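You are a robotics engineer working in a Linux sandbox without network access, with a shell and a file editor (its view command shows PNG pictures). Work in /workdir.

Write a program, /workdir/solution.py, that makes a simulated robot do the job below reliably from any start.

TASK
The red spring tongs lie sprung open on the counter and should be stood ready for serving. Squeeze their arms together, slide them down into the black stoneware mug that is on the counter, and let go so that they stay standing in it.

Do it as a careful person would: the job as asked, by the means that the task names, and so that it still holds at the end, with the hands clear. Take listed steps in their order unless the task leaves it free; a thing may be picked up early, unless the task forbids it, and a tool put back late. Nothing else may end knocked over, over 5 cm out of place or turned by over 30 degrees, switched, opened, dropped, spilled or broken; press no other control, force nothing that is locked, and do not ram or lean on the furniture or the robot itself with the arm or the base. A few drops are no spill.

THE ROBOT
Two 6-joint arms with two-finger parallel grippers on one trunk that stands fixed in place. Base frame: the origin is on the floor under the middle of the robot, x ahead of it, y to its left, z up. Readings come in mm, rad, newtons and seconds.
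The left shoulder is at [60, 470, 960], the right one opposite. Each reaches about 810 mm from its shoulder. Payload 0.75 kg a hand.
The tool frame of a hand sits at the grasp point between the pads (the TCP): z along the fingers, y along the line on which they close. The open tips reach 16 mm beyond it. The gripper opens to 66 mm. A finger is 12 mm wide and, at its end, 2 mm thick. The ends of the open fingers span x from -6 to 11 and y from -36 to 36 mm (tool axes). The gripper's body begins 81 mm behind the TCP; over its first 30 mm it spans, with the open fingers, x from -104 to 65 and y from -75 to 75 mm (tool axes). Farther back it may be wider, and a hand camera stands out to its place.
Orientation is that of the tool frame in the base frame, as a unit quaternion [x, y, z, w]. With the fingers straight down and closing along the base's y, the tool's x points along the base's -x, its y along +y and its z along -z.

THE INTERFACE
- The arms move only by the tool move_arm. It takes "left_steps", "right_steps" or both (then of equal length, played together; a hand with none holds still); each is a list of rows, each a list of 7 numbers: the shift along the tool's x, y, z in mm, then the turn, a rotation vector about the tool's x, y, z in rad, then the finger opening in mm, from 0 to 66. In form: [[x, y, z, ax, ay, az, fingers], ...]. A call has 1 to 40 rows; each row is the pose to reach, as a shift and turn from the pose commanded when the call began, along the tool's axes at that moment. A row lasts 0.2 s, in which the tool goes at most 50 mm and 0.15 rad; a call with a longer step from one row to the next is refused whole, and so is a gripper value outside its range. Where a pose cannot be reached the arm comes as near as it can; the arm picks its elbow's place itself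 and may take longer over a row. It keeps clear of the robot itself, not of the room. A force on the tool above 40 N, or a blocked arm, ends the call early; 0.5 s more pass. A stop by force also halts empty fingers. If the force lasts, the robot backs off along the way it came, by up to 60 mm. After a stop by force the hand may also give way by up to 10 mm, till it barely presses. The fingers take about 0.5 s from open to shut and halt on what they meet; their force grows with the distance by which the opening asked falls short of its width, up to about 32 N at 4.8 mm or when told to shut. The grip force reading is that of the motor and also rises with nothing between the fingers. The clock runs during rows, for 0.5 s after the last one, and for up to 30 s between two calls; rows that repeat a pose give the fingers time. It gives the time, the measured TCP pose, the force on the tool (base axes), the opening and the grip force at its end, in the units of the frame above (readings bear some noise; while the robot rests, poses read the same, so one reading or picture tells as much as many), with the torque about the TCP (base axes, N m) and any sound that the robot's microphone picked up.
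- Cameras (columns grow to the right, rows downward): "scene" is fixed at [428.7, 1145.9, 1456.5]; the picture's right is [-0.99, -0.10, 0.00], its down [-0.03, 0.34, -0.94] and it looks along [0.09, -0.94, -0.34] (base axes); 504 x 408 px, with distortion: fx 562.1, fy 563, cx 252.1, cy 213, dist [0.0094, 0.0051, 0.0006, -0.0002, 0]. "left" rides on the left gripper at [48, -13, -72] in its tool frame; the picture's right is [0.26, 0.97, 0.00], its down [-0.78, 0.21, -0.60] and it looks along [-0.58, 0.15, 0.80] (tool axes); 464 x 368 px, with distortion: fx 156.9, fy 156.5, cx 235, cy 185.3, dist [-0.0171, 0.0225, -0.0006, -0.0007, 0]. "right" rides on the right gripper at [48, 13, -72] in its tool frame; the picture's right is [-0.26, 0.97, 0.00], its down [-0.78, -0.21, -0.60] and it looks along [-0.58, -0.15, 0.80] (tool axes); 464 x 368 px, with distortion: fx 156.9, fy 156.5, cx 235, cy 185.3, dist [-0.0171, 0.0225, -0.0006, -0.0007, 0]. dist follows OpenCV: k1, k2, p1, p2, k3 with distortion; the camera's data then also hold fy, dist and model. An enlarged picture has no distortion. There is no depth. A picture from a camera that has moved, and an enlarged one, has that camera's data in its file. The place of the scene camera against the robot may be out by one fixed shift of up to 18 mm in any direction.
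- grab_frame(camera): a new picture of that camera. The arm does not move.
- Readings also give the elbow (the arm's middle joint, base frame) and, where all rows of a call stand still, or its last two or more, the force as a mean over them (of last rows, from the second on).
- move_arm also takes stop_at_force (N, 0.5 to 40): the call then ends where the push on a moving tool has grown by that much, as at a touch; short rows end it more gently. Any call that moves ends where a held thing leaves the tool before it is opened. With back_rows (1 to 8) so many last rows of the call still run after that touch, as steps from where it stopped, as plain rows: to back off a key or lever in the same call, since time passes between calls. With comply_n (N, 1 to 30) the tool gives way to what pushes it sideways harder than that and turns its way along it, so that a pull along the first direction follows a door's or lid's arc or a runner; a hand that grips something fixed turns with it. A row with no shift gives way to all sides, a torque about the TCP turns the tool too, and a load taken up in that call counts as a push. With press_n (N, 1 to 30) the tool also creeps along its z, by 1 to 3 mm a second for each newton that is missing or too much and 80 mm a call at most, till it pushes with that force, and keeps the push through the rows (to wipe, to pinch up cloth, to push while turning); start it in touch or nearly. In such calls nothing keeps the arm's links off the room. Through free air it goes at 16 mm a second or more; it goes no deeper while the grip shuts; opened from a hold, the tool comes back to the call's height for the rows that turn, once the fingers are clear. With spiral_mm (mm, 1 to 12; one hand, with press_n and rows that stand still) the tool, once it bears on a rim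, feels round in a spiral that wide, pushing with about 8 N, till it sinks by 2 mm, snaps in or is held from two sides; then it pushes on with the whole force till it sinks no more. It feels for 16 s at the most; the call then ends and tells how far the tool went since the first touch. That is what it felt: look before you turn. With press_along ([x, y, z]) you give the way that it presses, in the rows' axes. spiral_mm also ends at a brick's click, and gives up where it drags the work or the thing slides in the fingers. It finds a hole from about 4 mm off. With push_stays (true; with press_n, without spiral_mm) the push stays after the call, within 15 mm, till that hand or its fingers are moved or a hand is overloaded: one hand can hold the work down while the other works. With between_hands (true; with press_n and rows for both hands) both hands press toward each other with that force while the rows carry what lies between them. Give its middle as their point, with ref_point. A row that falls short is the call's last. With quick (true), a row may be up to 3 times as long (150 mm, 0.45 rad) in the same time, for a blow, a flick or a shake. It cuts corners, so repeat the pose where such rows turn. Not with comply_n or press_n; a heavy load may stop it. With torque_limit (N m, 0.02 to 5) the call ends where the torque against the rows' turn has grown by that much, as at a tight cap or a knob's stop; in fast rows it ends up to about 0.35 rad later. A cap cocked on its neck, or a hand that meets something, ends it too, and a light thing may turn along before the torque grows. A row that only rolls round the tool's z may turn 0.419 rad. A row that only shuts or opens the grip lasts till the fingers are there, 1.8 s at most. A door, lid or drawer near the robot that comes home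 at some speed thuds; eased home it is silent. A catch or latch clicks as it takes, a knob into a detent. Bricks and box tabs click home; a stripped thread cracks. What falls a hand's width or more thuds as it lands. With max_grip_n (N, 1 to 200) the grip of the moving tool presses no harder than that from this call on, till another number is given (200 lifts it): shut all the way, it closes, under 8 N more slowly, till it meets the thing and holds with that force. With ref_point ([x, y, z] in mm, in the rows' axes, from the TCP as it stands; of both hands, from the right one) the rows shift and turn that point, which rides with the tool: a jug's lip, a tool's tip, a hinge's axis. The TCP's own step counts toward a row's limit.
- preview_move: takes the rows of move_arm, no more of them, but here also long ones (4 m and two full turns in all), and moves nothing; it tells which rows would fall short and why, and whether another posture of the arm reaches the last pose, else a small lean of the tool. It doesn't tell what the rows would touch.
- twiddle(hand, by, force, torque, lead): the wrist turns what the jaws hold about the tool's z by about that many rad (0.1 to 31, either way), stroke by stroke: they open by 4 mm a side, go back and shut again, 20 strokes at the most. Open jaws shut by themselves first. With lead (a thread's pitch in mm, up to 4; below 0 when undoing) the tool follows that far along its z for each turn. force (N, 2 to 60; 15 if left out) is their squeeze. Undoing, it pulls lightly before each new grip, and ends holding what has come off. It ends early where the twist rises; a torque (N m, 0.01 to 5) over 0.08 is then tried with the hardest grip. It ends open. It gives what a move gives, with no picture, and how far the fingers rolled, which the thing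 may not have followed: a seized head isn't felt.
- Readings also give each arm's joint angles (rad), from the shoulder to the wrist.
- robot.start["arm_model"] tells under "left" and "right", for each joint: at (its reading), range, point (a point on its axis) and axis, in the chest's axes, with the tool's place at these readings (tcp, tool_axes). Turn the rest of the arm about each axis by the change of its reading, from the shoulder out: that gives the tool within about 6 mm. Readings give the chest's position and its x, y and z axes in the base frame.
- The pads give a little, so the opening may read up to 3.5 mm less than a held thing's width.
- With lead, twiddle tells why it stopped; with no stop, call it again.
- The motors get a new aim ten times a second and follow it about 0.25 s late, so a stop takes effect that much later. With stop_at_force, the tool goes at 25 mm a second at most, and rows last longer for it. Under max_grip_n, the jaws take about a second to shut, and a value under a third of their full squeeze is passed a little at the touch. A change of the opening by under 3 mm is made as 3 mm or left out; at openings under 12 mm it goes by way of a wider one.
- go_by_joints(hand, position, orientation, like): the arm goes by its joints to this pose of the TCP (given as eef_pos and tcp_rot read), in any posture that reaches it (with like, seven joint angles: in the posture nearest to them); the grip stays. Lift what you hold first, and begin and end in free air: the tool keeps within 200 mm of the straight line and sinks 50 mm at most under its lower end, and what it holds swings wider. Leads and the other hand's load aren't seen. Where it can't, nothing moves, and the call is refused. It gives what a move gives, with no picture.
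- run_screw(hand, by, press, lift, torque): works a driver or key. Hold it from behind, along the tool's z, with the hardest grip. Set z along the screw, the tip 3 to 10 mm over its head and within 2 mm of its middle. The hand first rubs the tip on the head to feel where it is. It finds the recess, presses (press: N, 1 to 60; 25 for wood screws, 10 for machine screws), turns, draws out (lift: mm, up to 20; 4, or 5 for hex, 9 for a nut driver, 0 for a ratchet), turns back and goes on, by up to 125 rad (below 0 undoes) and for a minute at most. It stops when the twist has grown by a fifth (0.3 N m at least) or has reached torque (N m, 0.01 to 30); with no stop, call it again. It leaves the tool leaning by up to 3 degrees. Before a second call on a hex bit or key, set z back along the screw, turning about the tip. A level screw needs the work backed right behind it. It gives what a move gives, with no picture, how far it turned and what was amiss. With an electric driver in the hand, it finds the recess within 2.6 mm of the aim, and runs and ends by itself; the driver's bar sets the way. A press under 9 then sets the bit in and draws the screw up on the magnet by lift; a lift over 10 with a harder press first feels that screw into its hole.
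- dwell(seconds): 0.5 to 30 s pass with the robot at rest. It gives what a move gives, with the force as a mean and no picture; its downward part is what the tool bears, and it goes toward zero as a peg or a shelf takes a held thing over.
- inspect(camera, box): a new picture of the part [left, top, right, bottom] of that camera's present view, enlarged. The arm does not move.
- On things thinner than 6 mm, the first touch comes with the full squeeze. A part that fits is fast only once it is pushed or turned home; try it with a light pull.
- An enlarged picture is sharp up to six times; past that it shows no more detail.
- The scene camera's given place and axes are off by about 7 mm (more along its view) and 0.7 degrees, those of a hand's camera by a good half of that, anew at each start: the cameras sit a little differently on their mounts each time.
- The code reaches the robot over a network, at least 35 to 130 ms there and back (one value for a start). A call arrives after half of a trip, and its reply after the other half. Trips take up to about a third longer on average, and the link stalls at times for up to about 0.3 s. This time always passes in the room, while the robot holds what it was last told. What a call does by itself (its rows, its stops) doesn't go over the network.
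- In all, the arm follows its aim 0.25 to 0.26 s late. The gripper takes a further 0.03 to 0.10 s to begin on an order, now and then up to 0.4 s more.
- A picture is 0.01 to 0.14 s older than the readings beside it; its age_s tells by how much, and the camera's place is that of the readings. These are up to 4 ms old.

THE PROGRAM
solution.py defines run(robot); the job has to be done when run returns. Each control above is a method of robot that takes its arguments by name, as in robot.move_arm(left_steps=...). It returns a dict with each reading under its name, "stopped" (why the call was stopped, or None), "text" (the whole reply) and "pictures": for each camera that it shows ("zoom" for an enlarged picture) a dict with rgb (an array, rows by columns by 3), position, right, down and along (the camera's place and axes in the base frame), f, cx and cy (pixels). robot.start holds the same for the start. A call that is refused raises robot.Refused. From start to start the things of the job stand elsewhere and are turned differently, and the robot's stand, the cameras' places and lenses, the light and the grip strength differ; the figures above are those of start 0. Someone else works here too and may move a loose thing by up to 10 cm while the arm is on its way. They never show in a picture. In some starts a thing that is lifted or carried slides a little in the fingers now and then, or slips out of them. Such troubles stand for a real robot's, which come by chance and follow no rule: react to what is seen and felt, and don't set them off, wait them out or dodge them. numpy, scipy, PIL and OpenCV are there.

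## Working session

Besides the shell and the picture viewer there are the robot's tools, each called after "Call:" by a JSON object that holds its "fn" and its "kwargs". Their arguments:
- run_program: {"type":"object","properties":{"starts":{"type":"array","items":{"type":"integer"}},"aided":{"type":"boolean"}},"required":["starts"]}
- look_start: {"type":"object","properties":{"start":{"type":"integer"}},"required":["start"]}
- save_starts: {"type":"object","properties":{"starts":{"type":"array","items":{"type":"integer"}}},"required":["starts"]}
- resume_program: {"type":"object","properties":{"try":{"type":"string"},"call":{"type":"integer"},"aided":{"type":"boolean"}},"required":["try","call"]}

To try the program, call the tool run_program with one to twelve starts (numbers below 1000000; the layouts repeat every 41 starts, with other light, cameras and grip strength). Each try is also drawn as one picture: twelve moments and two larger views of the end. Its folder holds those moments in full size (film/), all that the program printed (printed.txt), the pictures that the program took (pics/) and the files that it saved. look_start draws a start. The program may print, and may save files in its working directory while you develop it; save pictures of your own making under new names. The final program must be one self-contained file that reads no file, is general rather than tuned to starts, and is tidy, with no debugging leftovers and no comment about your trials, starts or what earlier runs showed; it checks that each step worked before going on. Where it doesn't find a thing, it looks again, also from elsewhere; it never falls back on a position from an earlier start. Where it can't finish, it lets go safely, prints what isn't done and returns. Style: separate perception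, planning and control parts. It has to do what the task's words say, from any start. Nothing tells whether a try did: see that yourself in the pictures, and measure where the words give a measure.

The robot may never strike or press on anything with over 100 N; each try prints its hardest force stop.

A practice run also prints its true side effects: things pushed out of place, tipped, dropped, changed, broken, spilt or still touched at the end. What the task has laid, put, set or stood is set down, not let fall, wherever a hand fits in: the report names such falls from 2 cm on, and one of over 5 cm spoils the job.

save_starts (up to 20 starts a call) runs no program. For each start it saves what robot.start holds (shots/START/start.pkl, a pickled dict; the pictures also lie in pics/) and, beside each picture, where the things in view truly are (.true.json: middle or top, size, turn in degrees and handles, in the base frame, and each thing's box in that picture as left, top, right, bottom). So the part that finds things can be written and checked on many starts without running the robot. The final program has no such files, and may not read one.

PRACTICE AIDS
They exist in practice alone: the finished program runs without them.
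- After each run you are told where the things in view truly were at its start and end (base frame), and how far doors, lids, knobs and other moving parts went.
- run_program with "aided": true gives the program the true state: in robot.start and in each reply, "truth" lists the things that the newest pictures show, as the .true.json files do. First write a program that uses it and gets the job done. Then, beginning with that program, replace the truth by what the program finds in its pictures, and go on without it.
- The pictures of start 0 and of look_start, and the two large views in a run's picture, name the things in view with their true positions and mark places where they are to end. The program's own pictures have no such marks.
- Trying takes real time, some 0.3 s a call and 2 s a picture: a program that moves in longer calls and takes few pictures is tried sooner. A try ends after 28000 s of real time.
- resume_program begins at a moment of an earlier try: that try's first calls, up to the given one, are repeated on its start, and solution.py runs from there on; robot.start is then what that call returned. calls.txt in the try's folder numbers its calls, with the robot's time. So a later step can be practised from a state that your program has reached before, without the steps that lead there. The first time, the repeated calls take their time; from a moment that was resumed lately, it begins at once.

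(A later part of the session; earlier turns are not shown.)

```bash
cd /workdir; cat src/b_see.py
```

```text
# ======================================================================================
# Perception
# ======================================================================================

class View:
    """A picture with its camera; `fingers` are point clouds of what is known to block it."""

    def __init__(self, picture, fingers=()):
        self.rgb = np.asarray(picture["rgb"], np.float32)
        self.height, self.width = self.rgb.shape[:2]
        self.eye = np.asarray(picture["position"], float)
        self.axes = np.array([picture["right"], picture["down"], picture["along"]], float).T
        self.focal = np.array([picture["f"], picture.get("fy", picture["f"])], float)
        self.centre = np.array([picture["cx"], picture["cy"]], float)
        self.lens = np.asarray(picture["dist"], float) if "dist" in picture else np.zeros(5)
        self.clear = np.ones((self.height, self.width), np.float32)
        for corners in fingers:
            self._block(corners)

    def _block(self, corners):
        share = np.linspace(0, 1, 9)[:, None, None, None]
        cloud = (corners[:, None] * share + corners[None] * (1 - share)).reshape(-1, 3)
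        pixels = self.project(cloud)
        pixels = pixels[np.abs(pixels).max(1) < 5000]
        if len(pixels) > 2:
            cv2.fillConvexPoly(self.clear, cv2.convexHull(pixels.astype(np.int32)), 0)

    def project(self, points):
        """Pixels of points; those far outside the lens's field land far outside the picture."""
        local = (points - self.eye) @ self.axes
        depth = np.maximum(local[..., 2], 1e-3)
        x, y = local[..., 0] / depth, local[..., 1] / depth
        k1, k2, p1, p2, k3 = self.lens
        outside = x * x + y * y > 6
        r2 = np.minimum(x * x + y * y, 3.6)
        radial = 1 + r2 * (k1 + r2 * (k2 + r2 * k3))
        bent = np.stack([x * radial + 2 * p1 * x * y + p2 * (r2 + 2 * x * x),
                         y * radial + 2 * p2 * x * y + p1 * (r2 + 2 * y * y)], -1)
        return np.where(outside[..., None], -1e4, bent * self.focal + self.centre)

    def rays(self, pixels):
        matrix = np.array([[self.focal[0], 0, self.centre[0]], [0, self.focal[1], self.centre[1]],
                           [0, 0, 1]])
        flat = cv2.undistortPoints(np.asarray(pixels, float).reshape(-1, 1, 2), matrix, self.lens)
        return np.c_[flat[:, 0], np.ones(len(flat))] @ self.axes.T

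    def pixels_per_mm(self, points):
        return self.focal[0] / np.maximum((points - self.eye) @ self.axes[:, 2], 20)

    def sample(self, image, pixels):
        """Bilinear values of an image at pixels, its border carried on outside."""
        u = np.clip(pixels[..., 0], 0, self.width - 1.001)
        v = np.clip(pixels[..., 1], 0, self.height - 1.001)
        i, j = v.astype(int), u.astype(int)
        a, b = v - i, u - j
        if image.ndim == 3:
            a, b = a[..., None], b[..., None]
        return ((image[i, j] * (1 - b) + image[i, j + 1] * b) * (1 - a)
                + (image[i + 1, j] * (1 - b) + image[i + 1, j + 1] * b) * a)

    def nearest(self, image, pixels):
        return image[np.clip(pixels[..., 1] + 0.5, 0, self.height - 1).astype(int),
                     np.clip(pixels[..., 0] + 0.5, 0, self.width - 1).astype(int)]

    def shows(self, pixels):
        inside = ((pixels > 1) & (pixels < (self.width - 2, self.height - 2))).all(-1)
        return inside & (self.nearest(self.clear, pixels) > 0)

    @cached_property
    def redness(self):
        """Near 0.6 on the tongs' silicone in light or shade, near 0 on counter, steel and wood."""
        r, g, b = np.moveaxis(cv2.GaussianBlur(self.rgb, (0, 0), 0.6), -1, 0)
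        return np.clip((r - g - 1.5 * np.maximum(g - b, 0)) / (r + 25), 0.05, 0.6)

    @cached_property
    def red(self):
        return (self.redness > 0.33).astype(np.uint8)

    @cached_property
    def distance_to_red(self):
        return cv2.distanceTransform(1 - self.red, cv2.DIST_L2, 3)

    @cached_property
    def tone(self):
        """Colours on a log scale, so that edges count alike in shade and in glare."""
        return np.log(cv2.GaussianBlur(self.rgb, (0, 0), 0.9) + 14)


@dataclass(frozen=True)
class Sighting:
    """A thing as one picture shows it; `match` is the share of its outline that was found."""
    pose: Pose
    match: float
    spread: float = 0.0


def best_apart(scores, features, count):
    """Indices of the highest scores whose features differ by at least 1 from those before."""
    scores, chosen = scores.copy(), []
    while len(chosen) < count and len(scores) and scores.max() > -np.inf:
        chosen.append(int(scores.argmax()))
        scores[np.linalg.norm(features - features[chosen[-1]], axis=1) < 1] = -np.inf
    return chosen


def find_edges(view, response, pixels, normals, reach):
    """Offset and strength of the best edge within `reach` pixels along each normal."""
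    steps = np.arange(-reach - 1, reach + 1.01, 0.5)
    strength = response(pixels[:, None] + steps[:, None] * normals[:, None])
    steps = steps[2:-2]
    middle, before, after = strength[:, 1:-1], strength[:, :-2], strength[:, 2:]
    peaks = np.where((middle >= before) & (middle > after), middle, 0)
    at = (np.sqrt(np.maximum(peaks, 0)) * np.exp(-0.5 * (steps / reach) ** 2)).argmax(1)
    at = np.arange(len(pixels)), at
    bend = np.minimum(before[at] + after[at] - 2 * middle[at], -1e-6)
    offset = steps[at[1]] + np.clip(0.25 * (before[at] - after[at]) / bend, -0.25, 0.25)
    return offset, peaks[at] * view.shows(pixels + offset[:, None] * normals)


def fit_outline(view, model, state, sigma, reaches):
    """Move a model until its outline lies on the picture's edges, held near 0 by `sigma`.

    Returns the state and the share of the outline in view that lies on an edge."""
    match = 0.0
    for reach in reaches:
        place, normals, response = model.outline(view, state)
        pixels = view.project(place(state))
        shown = view.shows(pixels)
        if shown.sum() < 12:
            return state, 0.0
        offset, strength = find_edges(view, response, pixels, normals, reach)
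        trust = np.minimum(strength, 1.0) * (strength > 0.3) * shown
        slope = np.stack([((view.project(place(state + nudge)) - pixels) * normals).sum(1) * 1e3
                          for nudge in np.diag(sigma) * 1e-3], 1)
        slope[~shown] = 0
        step = np.zeros(len(state))
        for _ in range(4):
            miss = (offset - slope @ step) / (0.4 * reach)
            weight = trust / (1 + miss ** 2) ** 2 / (0.6 * reach) ** 2
            step = np.linalg.solve((slope.T * weight) @ slope + np.eye(len(state)),
                                   (slope.T * weight) @ offset - state / sigma)
        state = state + step * sigma
        on_edge = (trust > 0) & (np.abs(offset - slope @ step) < 1.3)
        match = on_edge.sum() / max(shown.sum(), 0.5 * len(shown))
    return state, float(match)


def red_parts():
    """The tongs' red parts as convex clouds of (x, y, z, side), side being that of their arm."""
    parts = []
    for side in (-1, 1):
        for shape in (SLEEVE, HEAD):
            parts.append([(x, side * ARM_ROOT + y, up * z, side) for x, z in shape
                          for up in (-1, 1) for y in (-ARM_HALF_THICKNESS, ARM_HALF_THICKNESS)])
    circle = [(math.cos(a), math.sin(a)) for a in np.arange(12) * 30 * DEG]
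    for x, radius, heights in ((0, 8.5, (8, 14.5)), (0, 8.5, (-14.5, -8)), (-15, 7, (-2, 2))):
        parts.append([(x + radius * c, radius * s, z, 0) for c, s in circle for z in heights])
    return [np.array(part, float) for part in parts]


class TongsModel:
    """Tongs near a given pose; the state is shift, turn about the middle and change of spread."""
    PARTS = red_parts()

    def __init__(self, pose, spread):
        self.start, self.spread = pose, spread

    def pose(self, state):
        axes = rotation(state[3:6]) @ self.start.R
        return Pose(self.start.along(TONGS_LENGTH / 2) + state[:3]
                    - axes[:, 0] * TONGS_LENGTH / 2, axes)

    def place(self, points, state):
        local = points[:, :3].copy()
        local[:, 1] += points[:, 3] * points[:, 0] * (self.spread + state[6])
        return self.pose(state).place(local)

    def outline(self, view, state):
        parts = [part for whole in self.PARTS for part in self._in_front(view, whole, state)]
        corners = [view.project(self.place(part, state)).astype(np.float32) for part in parts]
        points, normals, hulls, owners = [], [], [], []
        for number, (part, pixels) in enumerate(zip(parts, corners)):
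            ring = cv2.convexHull(pixels, returnPoints=False)[:, 0]
            edges = pixels[np.roll(ring, -1)] - pixels[ring]
            outward = unit(np.c_[edges[:, 1], -edges[:, 0]])
            ends = np.r_[0, np.cumsum(np.linalg.norm(edges, axis=1))]
            marks = np.arange(1.5, ends[-1], max(3.0, ends[-1] / 60))
            edge = np.searchsorted(ends, marks) - 1
            share = ((marks - ends[edge]) / np.diff(ends)[edge])[:, None]
            points.append(part[ring[edge]] * (1 - share) + part[np.roll(ring, -1)[edge]] * share)
            normals.append(outward[edge])
            owners.append(np.full(len(edge), number))
            hulls.append((pixels[ring], outward))
        if not parts:
            return lambda s: np.zeros((0, 3)), None, None
        points, normals, owners = np.vstack(points), np.vstack(normals), np.concatenate(owners)
        beside = view.project(self.place(points, state)) + 1.5 * normals
        free = np.ones(len(points), bool)
        for number, (ring, outward) in enumerate(hulls):
            inside = (((beside[:, None] - ring) * outward).sum(-1) < 0).all(1)
            free &= ~inside | (owners == number)

        def response(line):
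            redness = view.sample(view.redness, line)
            return (redness[:, :-2] - redness[:, 2:]) / 0.1

        return lambda s: self.place(points[free], s), normals[free], response

    def _in_front(self, view, part, state):
        """The part, a sleeve being cut short where it leaves the lens's field."""
        seen = view.project(self.place(part, state))[:, 0] > -9e3
        if seen.all():
            return [part]
        if len(part) != 8:
            return []
        share = np.linspace(0, 1, 25)[:, None, None]
        slices = part[:4] * (1 - share) + part[4:] * share
        seen = view.project(self.place(slices.reshape(-1, 4), state))[:, 0] > -9e3
        slices = slices[seen.reshape(-1, 4).all(1)]
        return [np.vstack([slices[0], slices[-1]])] if len(slices) > 1 else []


def tongs_scores(view, poses, spread, slack):
    """For many poses at once: red along both arms (to within `slack` mm), and none beside them."""
    stations = np.array([0, 30, 55, 80, 105, 130, 150, 220, 248.0])
    half = np.where(stations > 0, ARM_ROOT + stations * spread, 0)
    arms = poses.place([(x, side * y, 0) for side in (-1, 1) for x, y in zip(stations, half)])
    pixels = view.project(arms)
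    shown = view.shows(pixels)
    gap = view.nearest(view.distance_to_red, pixels) / (1 + slack * view.pixels_per_mm(arms))
    hits = (np.exp(-gap ** 2) * shown).sum(1)

    spine = poses.place([(x, 0, 0) for x in stations])
    across = unit(np.cross(poses.R[:, None, :, 0], spine - view.eye))
    local = np.abs(across @ poses.R)
    width = (local[..., 1] * half + local[..., 2] * TONGS_HALF_HEIGHT + 6 + slack)[..., None]
    flanks = [view.nearest(view.red, view.project(spine + side * width * across))
              for side in (-1, 1)]
    beyond = poses.place([(-32 - slack, 0, 0), (181, half[-2], 0), (181, -half[-2], 0),
                          (270 + slack, half[-1], 0), (270 + slack, -half[-1], 0)])
    stray = 2.0 * np.maximum(*flanks).sum(1) + view.nearest(view.red, view.project(beyond)).sum(1)
    return (hits - stray) / np.maximum(shown.sum(1), 12)


def fit_tongs(view, poses, spread, sigma, slack, tries):
    """The best fit of the tongs' outline, begun from the most promising of many poses."""
    if not len(poses.p):
        return Sighting(None, 0.0)
    scores = tongs_scores(view, poses, spread, slack)
    ends = view.project(poses.place([(40, 0, 0), (TONGS_LENGTH, 0, 0)])).reshape(-1, 4)
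    scale = view.pixels_per_mm(poses.along(TONGS_LENGTH / 2))
    best = Sighting(None, 0.0)
    for i in best_apart(scores, ends / (4 * slack * scale[scores.argmax()]), tries):
        if scores[i] < 0.2:
            break
        wide = float(np.clip(2.5 * slack * scale[i], 4, 20))
        model = TongsModel(poses[i], spread)
        reaches = (wide, wide, wide, 0.6 * wide, 0.6 * wide, 3, 3, 2, 2)
        state, match = fit_outline(view, model, np.zeros(7), np.asarray(sigma, float), reaches)
        if match > best.match:
            best = Sighting(model.pose(state), match, spread + state[6])
        if best.match > 0.85:
            break
    return best


def find_lying_tongs(view):
    """Search the whole counter for the open tongs."""
    x, y, heading = grid(np.arange(*SEARCH_X, 8.0), np.arange(*SEARCH_Y, 8.0), [0.0])
    middles = np.c_[x, y, np.full(len(x), COUNTER_Z + TONGS_HALF_HEIGHT)]
    pixels = view.project(middles)
    near = view.nearest(view.distance_to_red, pixels) < 2 + 40 * view.pixels_per_mm(middles)
    kept = np.flatnonzero(near & (view.project(middles)[:, 0] > -9e3))
    spot, heading = grid(kept, np.arange(0, 360, 5) * DEG)
    poses = lying(x[spot], y[spot], heading)
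    probes = poses.place([(s, side * (ARM_ROOT + s * SPREAD_OPEN), 0)
                          for s in (45, 135, 235) for side in (-1, 1)])
    pixels = view.project(probes)
    hits = view.nearest(view.distance_to_red, pixels) < 1 + 7 * view.pixels_per_mm(probes)
    poses = poses[(hits & view.shows(pixels)).sum(1) >= 3]
    sigma = (40, 40, 20, 4 * DEG, 4 * DEG, 10 * DEG, 0.01)
    return fit_tongs(view, poses, SPREAD_OPEN, sigma, 6, 10)


def track_lying_tongs(view, guess, doubt):
    """Fit the open tongs within about `doubt` mm of a guess."""
    steps = np.linspace(-doubt, doubt, 11)
    x, y, z, swing = grid(steps, steps, steps[::2] * 0.6, np.arange(-10, 10.1, 2) * DEG)
    axes = turn(2, swing) @ guess.R
    middle = guess.along(TONGS_LENGTH / 2) + np.c_[x, y, z]
    poses = Pose(middle - axes[..., 0] * TONGS_LENGTH / 2, axes)
    sigma = (doubt, doubt, 0.6 * doubt, 3 * DEG, 3 * DEG, 6 * DEG, 0.006)
    return fit_tongs(view, poses, SPREAD_OPEN, sigma, doubt / 6, 4)


class MugModel:
    """The upright mug near a given place; the state is its shift and its lean."""
    HEIGHTS = np.linspace(0, MUG_HEIGHT, 47)
    RADII = np.interp(HEIGHTS, *np.array(MUG_PROFILE).T)

    def __init__(self, place):
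        self.start = place

    def pose(self, state):
        return Pose(self.start + state[:3], rotation([state[3], state[4], 0]))

    @classmethod
    def contour(cls, eyes, count):
        """Points and outward normals of the silhouette, then of the mouth, seen from `eyes`."""
        angles = (np.arange(count) + 0.5) * 2 * math.pi / count
        circle = np.c_[np.cos(angles), np.sin(angles), np.zeros(count)]
        sight = UP * MUG_HEIGHT / 2 - eyes
        ahead = unit(sight)
        side = unit(np.cross(ahead, UP))
        normals = (circle[:, :1] * side[:, None] + circle[:, 1:2] * np.cross(side, ahead)[:, None]
                   - (ahead * 55 / np.linalg.norm(sight, axis=1)[:, None])[:, None])
        level = np.linalg.norm(normals[..., :2], axis=-1, keepdims=True)
        support = level * cls.RADII + normals[..., 2:] * cls.HEIGHTS
        weight = np.exp((support - support.max(-1, keepdims=True)) / 0.25)
        weight /= weight.sum(-1, keepdims=True)
        body = np.concatenate([normals[..., :2] / level * (weight @ cls.RADII)[..., None],
                               (weight @ cls.HEIGHTS)[..., None]], -1)
        mouth = np.broadcast_to(circle * MUG_MOUTH + UP * MUG_HEIGHT, body.shape)
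        outward = np.cross(mouth - eyes[:, None], np.cross(UP, circle))
        outward *= np.sign((outward * circle).sum(-1, keepdims=True))
        return np.concatenate([body, mouth], 1), np.concatenate([normals, outward], 1)

    def outline(self, view, state, count=48):
        pose = self.pose(state)
        points, normals = self.contour(pose.inverse().place([view.eye]), count)
        normals = unit((normals[0] @ pose.R.T @ view.axes)[:, :2])

        def response(line):
            tone = view.sample(view.tone, line)
            rise = tone[:, 2:] - tone[:, :-2]
            either = np.sqrt((rise ** 2).mean(-1)) + np.abs(rise[..., 0] - rise[..., 2])
            return np.vstack([either[:count], rise[count:].mean(-1)]) / 0.06

        return lambda s: self.pose(s).place(points[0]), normals, response


def mouth_darkness(view, places):
    """How much darker the mouth of a mug at each place is than the counter round it."""
    angles = np.arange(10) * 36 * DEG
    circle = np.c_[np.cos(angles), np.sin(angles), np.zeros(10)]
    grey = view.tone.mean(-1)
    mouth = view.nearest(grey, view.project(places[:, None] + circle * 24 + UP * MUG_HEIGHT))
    around = view.nearest(grey, view.project(places[:, None] + circle * 110))
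    return np.median(around, 1) - np.median(mouth, 1)


def mug_scores(view, places):
    """For many places at once: edges along the mug's outline, and a dark mouth."""
    points, normals = MugModel.contour(view.eye - places, 16)
    pixels = view.project(places[:, None] + points)
    normals = unit((normals @ view.axes)[..., :2])
    size = np.median(view.pixels_per_mm(places)) * MUG_RADIUS
    soft = cv2.GaussianBlur(view.tone.mean(-1), (0, 0), max(0.8, size / 25))
    slope = view.nearest(np.dstack(np.gradient(soft)[::-1]) * max(1.2, size / 25), pixels)
    steep = np.linalg.norm(slope, axis=-1)
    facing = (slope * normals).sum(-1) / (steep + 1e-6)
    facing[:, 16:] = np.maximum(facing[:, 16:], 0)
    shown = view.shows(pixels)
    edges = (facing ** 4 * steep / (steep + 0.03) * shown).sum(1) / np.maximum(shown.sum(1), 24)
    return edges + 0.15 * np.clip(mouth_darkness(view, places), -1, 1)


def find_mug(view, guess=None, doubt=0.0):
    """Search the counter for the mug, all over or within `doubt` mm of a guess."""
    step = 2 if guess is None else max(2, int(view.pixels_per_mm(guess) * 3))
    pixels = np.c_[tuple(grid(np.arange(0, view.width, step), np.arange(0, view.height, step)))]
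    grey = view.tone.mean(-1)
    dark = grey < cv2.blur(grey, (40 * step + 1, 40 * step + 1)) - 0.1
    rays = view.rays(pixels[view.nearest(dark, pixels) & view.shows(pixels)])
    rays = rays[rays[:, 2] < -0.02]
    places = np.vstack([view.eye + rays * (COUNTER_Z + MUG_HEIGHT + off - view.eye[2]) / rays[:, 2:]
                        for off in (-24, -8, 8, 24)]) - UP * MUG_HEIGHT
    if guess is None:
        low, high = np.array([SEARCH_X, SEARCH_Y]).T
        places = places[((places[:, :2] > low) & (places[:, :2] < high)).all(1)]
    else:
        places = places[np.linalg.norm((places - guess)[:, :2], axis=1) < doubt]
    if len(places):
        places = places[mouth_darkness(view, places) > 0.2]
    best = Sighting(None, 0.0)
    if not len(places):
        return best
    for i in best_apart(mug_scores(view, places), places / 40, 8):
        wide = float(np.clip(8 * view.pixels_per_mm(places[i]), 3, 16))
        model = MugModel(places[i])
        state, match = fit_outline(view, model, np.zeros(5), np.array([40, 40, 25, 3 * DEG, 3 * DEG]),
                                   (wide, wide, 0.6 * wide, 3, 2, 2))
        pose = model.pose(state)
        if match > best.match and mouth_darkness(view, pose.p[None])[0] > 0.2:
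            best = Sighting(pose, match)
    return best
```

```bash
cd /workdir; cat src/c_plan.py
```

```text
# ======================================================================================
# Planning
# ======================================================================================

# Balls (x, y, z, radius) that cover the open hand, in the tool frame, and the squeezed tongs.
FINGER_BALLS = np.array([(2, side * y, z, r) for side in (-1, 1)
                         for y, z, r in ((35, 10, 7), (42, -15, 17), (48, -48, 26))], float)
BODY_BALLS = np.array([(0, 60, -97, 27), (0, -60, -97, 27), (0, 25, -100, 33), (0, -25, -100, 33),
                       (50, 0, -78, 20), (-93, 0, -124, 33), (-10, 0, -140, 40),
                       (-5, 0, -190, 42)], float)
HAND_BALLS = np.vstack([FINGER_BALLS, BODY_BALLS])
TONGS_BALLS = np.array([(x, 0, 0, 16) for x in np.linspace(-8, TONGS_LENGTH - 14, 8)])
HANDLE_REACH, HANDLE_TOP = 90.0, 80.0

# Free room: above what stands on the counter, before the things at its back, under the racks.
CLEAR_Z, BACK_X, RACK_X, RACK_Z, CEILING_Z = 1025.0, 735.0, 690.0, 1240.0, 1450.0
LAYING_X = (345.0, 610.0)

HOVER = 45.0
ENTRY_HEIGHT = MUG_HEIGHT + 40
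RELAY_COST = 7.0


def short_of(value, wanted, scale, least=-np.inf):
    """A cost that grows as a value falls below what is wanted, and is endless below `least`."""
    return np.where(value >= least, (np.maximum(wanted - value, 0) / scale) ** 2, np.inf)


class Kinematics:
    """An arm with a spherical wrist. Joints are signed as on the right arm; the wrist's bend
    is kept positive, so that each pose has one posture."""
    USED = [0, 1, 3, 4, 5, 6]

    def __init__(self, model, chest):
        points = np.array(model["point"], float)
        mirror = np.sign(model["axis"][0][2])
        upper, facing = points[3] - points[1], mirror * model["at"][0]
        self.shoulder = points[1] + chest
        self.upper = np.linalg.norm(upper)
        self.fore = np.linalg.norm(points[5] - points[3])
        self.hand = np.linalg.norm(model["tcp"] - points[5])
        self.crank = math.atan2(upper @ turn(2, facing)[:, 0], upper[2]) - model["at"][1]
        self.signs = np.array([mirror, 1, 1, mirror, 1, mirror])
        self.limits = np.array(model["range"], float)[self.USED]

    def joints(self, angles):
        return np.array(angles, float)[self.USED] * self.signs

    def chain(self, q):
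        """Elbow, wrist and tool pose."""
        waist = turn(2, q[..., 0])
        elbow = self.shoulder + self.upper * (waist @ turn(1, q[..., 1] + self.crank))[..., 2]
        forearm = waist @ turn(1, q[..., 1] + q[..., 2])
        wrist = elbow + self.fore * forearm[..., 2]
        axes = forearm @ turn(2, q[..., 3]) @ turn(1, q[..., 4]) @ turn(2, q[..., 5])
        return elbow, wrist, Pose(wrist + self.hand * axes[..., 2], axes)

    def forward(self, q):
        return self.chain(q)[2]

    def inverse(self, pose):
        """Joints for tool poses; out of reach, the elbow comes out straight."""
        wrist = pose.p - self.hand * pose.R[..., 2] - self.shoulder
        bend = np.arccos(np.clip(((wrist ** 2).sum(-1) - self.upper ** 2 - self.fore ** 2)
                                 / (2 * self.upper * self.fore), -1, 1))
        lean = (np.arctan2(np.hypot(wrist[..., 0], wrist[..., 1]), wrist[..., 2])
                - np.arctan2(self.fore * np.sin(bend), self.upper + self.fore * np.cos(bend)))
        waist = np.arctan2(wrist[..., 1], wrist[..., 0])
        rest = np.swapaxes(turn(2, waist) @ turn(1, lean + bend), -1, -2) @ pose.R
        return np.stack([waist, lean - self.crank, bend + self.crank,
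                         np.arctan2(rest[..., 1, 2], rest[..., 0, 2]),
                         np.arccos(np.clip(rest[..., 2, 2], -1, 1)),
                         np.arctan2(rest[..., 2, 1], -rest[..., 2, 0])], -1)

    def spare(self, q):
        """How far the joints are from their limits, and the elbow and wrist from straight."""
        return (np.minimum(q - self.limits[:, 0], self.limits[:, 1] - q).min(-1),
                q[..., 2] - self.crank, q[..., 4])

    def strain(self, q):
        limit, elbow, wrist = self.spare(q)
        return (short_of(limit, 0.3, 0.12, 0.06) + short_of(elbow, 0.85, 0.2, 0.36)
                + short_of(wrist, 0.65, 0.18, 0.28))

    def possible(self, q):
        limit, elbow, wrist = self.spare(q)
        return bool(np.all((limit > 0.01) & (elbow > 0.15) & (wrist > 0.1)))

    def balls(self, q, held=None):
        """Centres and radii of balls round the hand, the forearm and any tongs that it holds."""
        elbow, wrist, tool = self.chain(q)
        share = np.linspace(0, 0.8, 5)[:, None]
        centres = [tool.place(HAND_BALLS[:, :3]),
                   elbow[..., None, :] * (1 - share) + wrist[..., None, :] * share]
        radii = [HAND_BALLS[:, 3], np.full(5, 38.0)]
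        if held is not None:
            centres.append((tool @ held).place(TONGS_BALLS[:, :3]))
            radii.append(TONGS_BALLS[:, 3])
        return np.concatenate(centres, -2), np.concatenate(radii)


def cylinder_gap(centres, radii, foot, radius, height):
    aside = np.linalg.norm((centres - foot)[..., :2], axis=-1) - radius
    above = centres[..., 2] - foot[2] - height
    return (np.hypot(np.maximum(aside, 0), np.maximum(above, 0))
            + np.minimum(np.maximum(aside, above), 0) - radii).min(-1)


def mug_cost(centres, radii, mug, wanted):
    """Cost of coming near the mug's body, or near wherever its handle may point."""
    return (short_of(cylinder_gap(centres, radii, mug, MUG_RADIUS, MUG_HEIGHT), wanted, wanted / 2, 4)
            + short_of(cylinder_gap(centres, radii, mug, HANDLE_REACH, HANDLE_TOP), wanted / 2, 12))


def room_gaps(centres, radii):
    """Least distances of balls to the things on the counter, and to those behind and overhead."""
    x, z = centres[..., 0] + radii, centres[..., 2]
    behind = np.minimum(BACK_X - x, np.maximum(RACK_X - x, RACK_Z - z - radii))
    return (z - radii - CLEAR_Z).min(-1), np.minimum(behind, CEILING_Z - z - radii).min(-1)


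def ball_gap(centres, radii, others):
    apart = np.linalg.norm(centres[..., None, :] - others[0], axis=-1)
    return (apart - radii[:, None] - others[1]).min((-1, -2))


@dataclass(frozen=True)
class Grasp:
    """A hold across both arms, `station` mm from the pivot. The fingers are pitched towards the
    tips and rolled about the tongs; a flipped hand has its camera on the tips' side."""
    station: float
    pitch: float
    roll: float
    flip: float

    def __getitem__(self, index):
        return Grasp(self.station[index], self.pitch[index], self.roll[index], self.flip[index])

    def tool(self):
        """The tool's pose in the frame of the lying tongs, its tips just off the counter."""
        axes = turn(0, self.roll) @ turn(1, math.pi - self.pitch) @ turn(2, self.flip)
        tips = [(x, y, 16) for x in (-6, 11) for y in (-34, 34)]
        lowest = (tips @ axes[..., 2, :, None])[..., 0].min(-1)
        height = 3 - TONGS_HALF_HEIGHT - lowest
        return Pose(np.stack([self.station - height * np.tan(self.pitch),
                              -height * np.tan(self.roll), height], -1), axes)

    def held(self):
        """The tongs' pose in the tool frame once the pads have squared them up."""
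        tool = self.tool()
        squared = replace(self, roll=0 * self.roll).tool()
        return Pose(tool.p * (1, 0, 1), squared.R).inverse()

    def cost(self):
        body = self.held().inverse().place(BODY_BALLS[:, :3])
        over_tongs = (body[..., 2] - BODY_BALLS[:, 3] - TONGS_HALF_HEIGHT).min(-1)
        return (((self.station - 110) / 16) ** 2 + (self.pitch / (30 * DEG)) ** 2
                + (self.roll / (7 * DEG)) ** 2 + short_of(over_tongs, 25, 9, 6))


@dataclass(frozen=True)
class Plan:
    """Which hand takes the tongs and how, and whether it is to pass them on."""
    hand: str
    grasp: Grasp
    relay: bool


def backed_off(tool, distance):
    return tool.shifted(-tool.R[..., 2] * distance)


def upright(mug, bearing, lean, height):
    """Tongs with their tips `height` above the mug's foot, for a hand that points along
    `bearing`; a positive lean tips their top away from that hand."""
    axes = turn(2, bearing) @ turn(1, math.pi / 2 + lean) @ turn(0, math.pi)
    centring = turn(2, bearing)[..., 0] * (-0.35 * MUG_HEIGHT * np.tan(lean))[..., None]
    return Pose(mug + UP * height + centring - axes[..., 0] * TONGS_LENGTH, axes)


class Planner:
    """Chooses grasps, laying spots, viewpoints and ways by their cost."""

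    def __init__(self, arms):
        self.arms = arms
        self.grasps = Grasp(*grid([65.0, 95.0, 110.0, 125.0, 140.0], np.arange(-45, 46, 5) * DEG,
                                  np.array([-22, -14, -7, 0, 7, 14, 22]) * DEG, [0, math.pi]))
        self.grasps = self.grasps[np.isfinite(self.grasps.cost())]

    def counter_cost(self, hand, tool, mug):
        """Cost of bringing the hand down to these tool poses at the counter."""
        arm = self.arms[hand]
        low, high = arm.inverse(tool), arm.inverse(backed_off(tool, HOVER))
        jump = np.where(np.abs(low - high).max(-1) < 0.8, 0, np.inf)
        return (np.maximum(arm.strain(low), arm.strain(high)) + jump
                + mug_cost(tool.place(HAND_BALLS[:, :3]), HAND_BALLS[:, 3], mug, 30))

    def insertion(self, hand, held, mug):
        """Least cost, bearing and lean of standing the tongs in the mug, for each hold."""
        arm = self.arms[hand]
        bearing, lean = grid(np.arange(-150, 151, 6) * DEG, np.arange(-16, 9, 4) * DEG)
        tool = held.inverse() if held.p.ndim == 1 else held.inverse()[:, None]
        high = arm.inverse(upright(mug, bearing, lean, ENTRY_HEIGHT) @ tool)
        bottom = upright(mug, bearing, lean, MUG_FLOOR) @ tool
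        low = arm.inverse(bottom)
        leaving = arm.inverse(backed_off(bottom, 70))
        jump = np.maximum(np.abs(low - high), np.abs(low - leaving)).max(-1)
        body = bottom.place(BODY_BALLS[:, :3])
        cost = (np.maximum(arm.strain(high), arm.strain(low)) + 0.3 * arm.strain(leaving)
                + short_of(-jump, -0.5, 0.3, -1.1) + ((lean - 4 * DEG) / (10 * DEG)) ** 2
                + mug_cost(body, BODY_BALLS[:, 3], mug, 20)
                + short_of((body[..., 2] - BODY_BALLS[:, 3]).min(-1), COUNTER_Z + 40, 15, COUNTER_Z + 15)
                + short_of(room_gaps(body, BODY_BALLS[:, 3])[1], 0, 15))
        best = cost.argmin(-1)
        return cost.min(-1), bearing[best], lean[best]

    def finishing_costs(self, hand, mug):
        """The insertion's cost for each grasp; the roll makes no difference to it."""
        kinds = np.c_[self.grasps.station, self.grasps.pitch, self.grasps.flip]
        kinds, index = np.unique(kinds, axis=0, return_inverse=True)
        held = Grasp(kinds[:, 0], kinds[:, 1], np.zeros(len(kinds)), kinds[:, 2]).held()
        return self.insertion(hand, held, mug)[0][index.ravel()]

    def spots(self, mug, xs, ys, step):
        """Free places to lay the tongs, and their costs."""
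        spots = lying(*grid(xs, ys, np.arange(0, 360, step) * DEG))
        corners = spots.place([(x, side * (ARM_ROOT + x * SPREAD_OPEN), 0)
                               for x in np.linspace(-10, TONGS_LENGTH, 6) for side in (-1, 1)])
        cost = (short_of(corners[..., 0].min(-1), LAYING_X[0] + 25, 20, LAYING_X[0])
                + short_of(-corners[..., 0].max(-1), 25 - LAYING_X[1], 20, -LAYING_X[1])
                + short_of(cylinder_gap(corners, 0, mug, HANDLE_REACH, HANDLE_TOP), 50, 20, 20))
        return spots[np.isfinite(cost)], cost[np.isfinite(cost)]

    def relay_spots(self, taker, mug):
        """Places between the arms, each with the cost for `taker` to finish the job from there."""
        spots, cost = self.spots(mug, np.arange(380, 561, 20.0), np.arange(-180, 181, 20.0), 15)
        finish = self.finishing_costs(taker, mug) + self.grasps.cost()
        good = np.argsort(np.where(self.grasps.roll == 0, finish, np.inf))[:50]
        good = good[np.isfinite(finish[good])]
        if not len(good) or not len(cost):
            return spots[:0], cost[:0]
        taking = self.counter_cost(taker, spots[:, None] @ self.grasps[good].tool(), mug)
        cost = cost + (1.5 * taking + finish[good]).min(1)
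        return spots[np.isfinite(cost)], cost[np.isfinite(cost)]

    def laying(self, hand, grasp, spots, spot_costs, mug):
        """Cost, spot and tool pose of the best way to lay down the tongs held in this grasp."""
        if not len(spot_costs):
            return np.inf, None, None
        rolls = np.array([-7, 0, 7]) * DEG
        tilted = Pose(UP * np.abs(np.sin(rolls))[:, None] * 34, turn(0, rolls))
        tools = spots[:, None] @ (tilted @ replace(grasp, roll=0.0).tool())
        cost = self.counter_cost(hand, tools, mug) + spot_costs[:, None] + (rolls / (6 * DEG)) ** 2
        best = np.unravel_index(cost.argmin(), cost.shape)
        return cost[best], spots[best[0]], tools[best]

    def plan(self, tongs, mug):
        """The cheapest way to get the lying tongs into the mug, or None."""
        options = []
        for hand in self.arms:
            taking = self.counter_cost(hand, tongs @ self.grasps.tool(), mug) + self.grasps.cost()
            if not np.isfinite(taking).any():
                continue
            direct = taking + self.finishing_costs(hand, mug)
            options.append((direct.min(), Plan(hand, self.grasps[direct.argmin()], False)))
            if direct.min() < taking.min() + RELAY_COST:
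                continue
            spots, spot_costs = self.relay_spots(other_hand(hand), mug)
            for i in np.argsort(taking)[:24]:
                passing = self.laying(hand, self.grasps[i], spots, spot_costs, mug)[0]
                options.append((taking[i] + passing + RELAY_COST, Plan(hand, self.grasps[i], True)))
        options = [option for option in options if np.isfinite(option[0])]
        return min(options, key=lambda option: option[0])[1] if options else None

    def viewpoint(self, hand, target, distance, slope, bearing, others):
        """Joints that show the target clear of the fingers, looking along `bearing` if possible."""
        arm = self.arms[hand]
        swing, dip, far = grid(np.arange(-180, 180, 8) * DEG, slope + np.array([-12, 0, 12]) * DEG,
                               distance * np.array([1, 1.2, 1.5]))
        sight = turn(2, bearing + swing) @ turn(1, math.pi / 2 + dip)
        axes = sight @ turn(1, 14 * DEG) @ turn(0, 6 * DEG * arm.signs[0] * -1)
        q = arm.inverse(Pose(target - sight[..., 2] * far[:, None] - axes @ HAND_CAMERA, axes))
        centres, radii = arm.balls(q)
        low, behind = room_gaps(centres, radii)
        cost = (arm.strain(q) + (swing / (25 * DEG)) ** 2 + ((dip - slope) / (12 * DEG)) ** 2
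                + 5 * (far / distance - 1) + short_of(low, 30, 15, 0) + short_of(behind, 30, 15, 0)
                + short_of(ball_gap(centres, radii, others), 70, 20, 30))
        return q[cost.argmin()] if np.isfinite(cost.min()) else None

    def parking(self, hand):
        arm = self.arms[hand]
        return arm.inverse(Pose(arm.shoulder + (270, 0, 210), turn(1, 165 * DEG)))

    def way(self, hand, start, goal, held, mug, others):
        """Joint waypoints from start to goal, lifted and timed so as to keep clear of things."""
        arm = self.arms[hand]
        t = np.linspace(0, 1, 33)[:, None]
        waist, wrist, lift, fold = grid([0, -0.9, 0.9], [0, -0.9, 0.9], [0, 0.12, 0.28, 0.5],
                                        [0, -0.2, 0.2, 0.45])
        zero = np.zeros(len(lift))
        early = np.c_[waist, zero, zero, wrist, wrist, wrist][:, None]
        bulge = np.c_[zero, -lift, fold, zero, zero, zero][:, None]
        ways = (start + (goal - start) * (t + early * t * (1 - t))
                + bulge * np.sin(math.pi * t) ** 0.8)
        centres, radii = arm.balls(ways, held)
        low, behind = room_gaps(centres, radii)
        cost = (short_of(low, 10, 10) + short_of(behind, 10, 10)
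                + short_of(ball_gap(centres, radii, others), 60, 8)
                + short_of(arm.spare(ways)[0], 0.05, 0.005) + short_of(arm.spare(ways)[1], 0.4, 0.03))
        if mug is not None:
            cost += short_of(cylinder_gap(centres, radii, mug, HANDLE_REACH, MUG_HEIGHT), 30, 5)
        length = np.linalg.norm(np.diff(arm.forward(ways).p, axis=1), axis=-1).sum(1)
        return ways[(cost.mean(1) + length / 300 + 0.05 * np.abs(early).sum((1, 2))).argmin()]


def other_hand(hand):
    return "right" if hand == "left" else "left"
```

```bash
cd /workdir; cat dev/ctl.py; cat dev/e3.py; cat dev/base.py; cat dev/t_scene.py; cat dev/t_plan.py; cat dev/mont.py
```

```text
PLAY=np.array([3,15,7,3.5,4.5,3])*1e-3
SAG=np.array([0,20,9,0,1,0])*1e-3
class Arm:
    def __init__(s,r,h):
        s.r=r; s.h=h; s.k=Kin(r.last,h) if 'arm_model' in r.last else Kin(r.r.start,h); s.lag=np.zeros(6); s.gap=66
    @property
    def q(s): return s.k.q(s.r.last[s.h+'_joint angles'])
    @property
    def pose(s): return pose_of(s.r.last,s.h)
    def ik(s,p,R):
        a,D=s.k.ik(p,R); assert a,('unreachable',D); return a[0]
    def follow(s,path,mm=25,rad=0.07,hold=2,**kw):
        q=s.q; path=np.vstack([q,path]); dense=[q]
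        for a,b in zip(path[:-1],path[1:]):
            n=int(np.abs(b-a).max()/0.01)+1
            dense+= [a+(b-a)*i/n for i in range(1,n+1)]
        dense=np.array(dense); cmd=[]; lag=s.lag.copy(); c0=q+lag-SAG
        for a,b in zip(dense[:-1],dense[1:]):
            lag=np.clip(lag+(b-a)*3,-PLAY,PLAY); cmd.append(b+lag-SAG)
        s.lag=lag
        poses=[s.k.fk(c) for c in [c0]+cmd]
        cost=np.cumsum([0]+[max(np.linalg.norm(b[0]-a[0])/mm,Rot.from_matrix(a[1].T@b[1]).magnitude()/rad,1e-6) for a,b in zip(poses[:-1],poses[1:])])
        n=max(1,int(np.ceil(cost[-1]))); C=np.array([c0]+cmd)
        rows=[s.k.fk(np.array([np.interp(cost[-1]*i/n,cost,C[:,j]) for j in range(6)])) for i in range(1,n+1)]
        rows+=[rows[-1]]*hold; base=poses[0]
        for i in range(0,len(rows),40):
            part=rows[i:i+40]
            steps=[[*map(float,base[1].T@(p-base[0])),*map(float,Rot.from_matrix(base[1].T@R).as_rotvec()),float(s.gap)] for p,R in part]
            o=s.r.call('move_arm',**{s.h+'_steps':steps},**kw); base=part[-1]
            if o['stopped']: break
        p,R=s.k.fk(path[-1]); p1,R1=s.pose
        print('move',s.h,np.round(p,1),'err',np.round(p1-p,1),np.round(np.degrees(Rot.from_matrix(R1@R.T).as_rotvec()),1),'dq',np.round((s.q-path[-1])*1000),'F',o[s.h+'_force'],'gap',o[s.h+'_finger_gap'],o[s.h+'_gripper_force'],o['stopped'],o['clock'])
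        return o
    def line(s,p,R,**kw):
        p0,R0=s.k.fk(s.q); w=Rot.from_matrix(R0.T@R).as_rotvec(); n=int(max(np.linalg.norm(p-p0)/10,np.linalg.norm(w)/0.05))+1
        return s.follow([s.ik(p0+(p-p0)*i/n,R0@Rot.from_rotvec(w*i/n).as_matrix()) for i in range(1,n+1)],**kw)
    def joint(s,p,R,**kw): return s.follow([s.ik(p,R)],**kw)
    def grip(s,gap,**kw):
        s.gap=gap; o=s.r.call('move_arm',**{s.h+'_steps':[[0,0,0,0,0,0,gap]]*4},**kw)
        print('grip',o[s.h+'_finger_gap'],o[s.h+'_gripper_force'],o['stopped']); return o
def truth(o): return {t['name']:t for t in o.get('truth',[])}
def look_at(cam,target,tilt_up=0.0):
    a=unit(target-cam); y=unit(np.cross([0,0,1.],a)); x=np.cross(y,a); R=np.c_[x,y,a]
    R=R@Rz(np.pi) if R[2,0]>0 else R
    R=R@Ry(tilt_up)
    return cam-R@np.array([48,0,-72.]),R
def run(robot):
    r=Rec(robot)
    try:
        A={h:Arm(r,h) for h in ('left','right')}; a=A['left']; b=A['right']
        T=truth(robot.start); m=np.array(T['fat mug']['top']); sc=robot.start['pictures']['scene']
        def shot(c): return r.call('grab_frame',camera=c)
        b.joint(np.array([300,-400,1150.]),grasp_R(0.3,0.2))
        tilt=np.radians(20); t=T['tongs']
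        for hgt in (150,70,30,0,0):
            yaw=np.radians(t['yaw']); d=np.array([np.cos(yaw),np.sin(yaw),0]); g=np.array(t['handles'][0])+d*25+[0,0,7]
            R=grasp_R(yaw,tilt)
            a.line(g-R[:,2]*hgt,R); t=truth(shot('left')).get('tongs',t)
        a.grip(0); print(truth(shot('left')).get('tongs'))
        p,R=a.pose
        a.line(p+[-30,0,120],R); print(truth(shot('left')).get('tongs'))
        r.zoom('scene',sc,[a.pose[0]+d*160,a.pose[0]-d*160])
        best=None
        for az in range(-180,180,5):
            R=Rz(np.radians(az))@Ry(np.pi/2+tilt)@Rz(np.pi)
            qs,D=a.k.ik(m+[0,0,270],R); q2,_=a.k.ik(m+[0,0,140],R)
            if qs and q2 and D<590 and min(a.k.margin(qs[0]),a.k.margin(q2[0]))>0.25 and min(qs[0][4],q2[0][4])>0.4:
                c=np.abs(qs[0]-a.q).sum()
                if best is None or c<best[0]: best=c,R,az,qs[0]
        print(best); R=best[1]
        b.joint(*look_at(m+unit(b.k.S*[1,1,0]-m*[1,1,0])*300+[0,0,260],m+[0,0,110],0.3))
        a.joint(m+[0,0,290],R)
        for hgt in (255,200,150,140):
            a.line(m+[0,0,hgt],R)
            o=shot('left'); print(truth(o).get('tongs'))
            r.zoom('left',o['pictures']['left'],[m+[60,60,90],m+[-60,-60,90],m+[60,-60,90],m+[-60,60,90]])
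            shot('right')
            r.zoom('scene',sc,[m+[0,0,hgt+130],m+[70,70,0],m-[70,70,0]])
        a.grip(66); r.zoom('scene',sc,[m+[0,0,hgt+130],m+[70,70,0],m-[70,70,0]]); shot('left')
        p,R=a.pose
        a.line(p-R[:,2]*100,R); shot('left'); o=shot('right'); print(truth(o).get('tongs'))
        r.zoom('scene',sc,[m+[0,0,hgt+130],m+[70,70,0],m-[70,70,0]])
    finally: save()
import numpy as np, cv2, pickle, math
from scipy.spatial.transform import Rotation as Rot

def unit(v):
    v=np.asarray(v,float); return v/np.linalg.norm(v)
def pose_of(r,h):
    return np.array(r[h+'_eef_pos'],float), Rot.from_quat(r[h+'_tcp_rot']).as_matrix()
def cam_axes(p): return np.array([p['right'],p['down'],p['along']],float).T
def project(p,X):
    X=np.atleast_2d(X); c=(X-p['position'])@cam_axes(p)
    x,y=c[:,0]/c[:,2],c[:,1]/c[:,2]
    if p.get('dist') is not None:
        k1,k2,p1,p2,k3=p['dist']; r2=x*x+y*y; s=1+k1*r2+k2*r2*r2+k3*r2**3
        x,y=x*s+2*p1*x*y+p2*(r2+2*x*x), y*s+p1*(r2+2*y*y)+2*p2*x*y
    return np.c_[p['cx']+p['f']*x,p['cy']+p.get('fy',p['f'])*y]
LOG=[]
class Rec:
    def __init__(s,robot): s.r=robot; s.last=robot.start; LOG.append(('start',{},robot.start))
    def call(s,name,**k):
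        out=getattr(s.r,name)(**k); LOG.append((name,k,out))
        if 'left_eef_pos' in out: s.last=out
        return out
    def move(s,h,p,R,gap,speed=30,turn=0.1,hold=0,**k):
        p0,R0=pose_of(s.last,h)
        d=R0.T@(np.asarray(p)-p0); w=Rot.from_matrix(R0.T@R).as_rotvec()
        n=int(min(38,max(1,np.ceil(np.linalg.norm(d)/speed),np.ceil(np.linalg.norm(w)/turn))))
        rows=[[*(d*i/n),*(w*i/n),gap] for i in range(1,n+1)]
        rows+=[rows[-1]]*hold
        o=s.call('move_arm',**{h+'_steps':[[float(x) for x in r] for r in rows]},**k)
        p1,R1=pose_of(o,h)
        print('move',h,np.round(p,1),'err',np.round(p1-p,1),np.round(np.degrees(Rot.from_matrix(R1@R.T).as_rotvec()),1),'F',o[h+'_force'],'gap',o[h+'_finger_gap'],o[h+'_gripper_force'],o['stopped'],list(o['pictures']),o['clock'])
        return o
    def zoom(s,cam,pic,X,margin=10):
        uv=project(pic,X); lo=uv.min(0)-margin; hi=uv.max(0)+margin
        H,W=pic['rgb'].shape[:2]
        box=[int(max(0,lo[0])),int(max(0,lo[1])),int(min(W,hi[0])),int(min(H,hi[1]))]
        o=s.call('inspect',camera=cam,box=box)
        z=o['pictures']['zoom']; print('zoom',box,z['rgb'].shape,{a:b for a,b in z.items() if a!='rgb'})
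        return o
def save(): pickle.dump(LOG,open('log.pkl','wb'))
def grasp_R(yaw,tilt):
    d=np.array([np.cos(yaw),np.sin(yaw),0]); up=np.array([0,0,1.])
    z=-up*np.cos(tilt)+d*np.sin(tilt); x=-d*np.cos(tilt)-up*np.sin(tilt)
    return np.c_[x,np.cross(z,x),z]
import sys,pickle,json,time
exec(open('../src/a_head.py').read()); exec(open('../src/b_see.py').read())
def truth_of(T):
    T={t['name']:t for t in T}; m=tg=None
    if 'fat mug' in T: m=np.array(T['fat mug']['top'])-[0,0,4]
    elif 'stoneware mug' in T:
        y=np.radians(T['stoneware mug']['yaw']); m=np.array(T['stoneware mug']['centre'])-17*np.array([np.cos(y),np.sin(y),0]); m[2]=920
    if 'tongs' in T and 'handles' in T['tongs']:
        t=T['tongs']; R=turn(2,np.radians(t['yaw'])); tg=Pose(np.array(t['handles'][0])-R[:,0]*93.5,R)
    return tg,m
def draw(v,tg=None,mg=None,k=1):
    im=cv2.resize(np.clip(v.rgb[:,:,::-1],0,255).astype(np.uint8),None,fx=k,fy=k,interpolation=cv2.INTER_CUBIC)
    c=cv2.resize(v.clear,None,fx=k,fy=k)>0.5; im[cv2.morphologyEx(c.astype(np.uint8),cv2.MORPH_GRADIENT,np.ones((2,2)))>0]=(255,128,0)
    def dots(P,col):
        for u in v.project(P):
            if abs(u).max()<3000: cv2.circle(im,(int((u[0]+.5)*k),int((u[1]+.5)*k)),0,col,-1)
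    if tg is not None and tg.pose is not None:
        pl,_,_=TongsModel(tg.pose,tg.spread).outline(v,np.zeros(7)); dots(pl(np.zeros(7)),(0,255,0))
    if mg is not None and mg.pose is not None:
        P,_=MugModel.contour(mg.pose.inverse().place([v.eye]),48); dots(mg.pose.place(P[0]),(0,255,255))
    return im
def sheet(ims,name,n=4,size=(504,408)):
    ims=[cv2.resize(i,size) if i.shape[:2]!=size[::-1] else i for i in ims]
    while len(ims)%n: ims.append(ims[0]*0)
    cv2.imwrite(name,np.vstack([np.hstack(ims[k:k+n]) for k in range(0,len(ims),n)]))
if __name__=='__main__':
    ims=[]
    for i in range(31):
        s=pickle.load(open(f'../shots/{i}/start.pkl','rb'))
        tg,m=truth_of(sum([json.load(open(f'../shots/{i}/pics/000_{c}.true.json'))['things'] for c in ('scene','left','right')],[]))
        v=View(s['pictures']['scene']); t0=time.time(); a=find_lying_tongs(v); t1=time.time(); b=find_mug(v); t2=time.time()
        ta='none' if a.pose is None else f"{a.match:.2f} {np.round(a.pose.along(130)-tg.along(130))} {wrapped(heading_of(a.pose)-heading_of(tg))/DEG:.0f} sp {a.spread:.3f}"
        tb='none' if b.pose is None else f"{b.match:.2f} {np.round(b.pose.p-m)} dark {mouth_darkness(v,b.pose.p[None])[0]:.2f}"
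        print(i,'tongs',ta,'| mug',tb,f'{t1-t0:.1f} {t2-t1:.1f}')
        ims.append(draw(v,a,b))
    for k in range(3): sheet(ims[k*12:k*12+12],f'../sheet{k}.png')
from t_scene import *
exec(open('../src/c_plan.py').read())
for i in range(31):
    s=pickle.load(open(f'../shots/{i}/start.pkl','rb'))
    tg,m=truth_of(sum([json.load(open(f'../shots/{i}/pics/000_{c}.true.json'))['things'] for c in ('scene','left','right')],[]))
    P=Planner({h:Kinematics(s['arm_model'][h],np.array(s['chest position'])) for h in ('left','right')})
    out=f'{i} mug {m[:2].round()} '
    for leg in range(3):
        t0=time.time(); p=P.plan(tg,m); dt=time.time()-t0
        if p is None: out+='NONE'; break
        g=p.grasp; c=P.counter_cost(p.hand,tg@g.tool(),m)
        out+=f'| {p.hand[0]} s{g.station:.0f} p{g.pitch/DEG:.0f} r{g.roll/DEG:.0f} f{g.flip/3:.0f} c{c:.1f}+{g.cost():.1f} ({dt:.1f}s) '
        if not p.relay:
            c,b,l=P.insertion(p.hand,g.held(),m); c,b,l=[float(np.ravel(x)[0]) for x in (c,b,l)]
            q=P.arms[p.hand].inverse(upright(m,np.array(b),np.array(l),ENTRY_HEIGHT)@g.held().inverse())
            out+=f'INS c{c:.1f} b{b/DEG:.0f} l{l/DEG:.0f} q{q.round(1)}'; break
        c,tg,tool=P.laying(p.hand,g,*P.relay_spots(other_hand(p.hand),m),m)
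        out+=f'lay {tg.along(130)[:2].round()} {heading_of(tg)/DEG:.0f} c{c:.1f} '
    print(out)
import sys,cv2,numpy as np,os
out=sys.argv[1]; n=int(sys.argv[2]); fs=sys.argv[3:]
ims=[]
for f in fs:
    im=cv2.imread(f); c=np.zeros((408,504,3),np.uint8); 
    s=min(408/im.shape[0],504/im.shape[1],1); im=cv2.resize(im,None,fx=s,fy=s,interpolation=cv2.INTER_AREA)
    c[:im.shape[0],:im.shape[1]]=im
    cv2.putText(c,'/'.join(f.split('/')[-3::2]),(5,15),0,0.5,(0,255,0),1); ims.append(c)
while len(ims)%n: ims.append(ims[0]*0)
cv2.imwrite(out,np.vstack([np.hstack(ims[k:k+n]) for k in range(0,len(ims),n)]))
```

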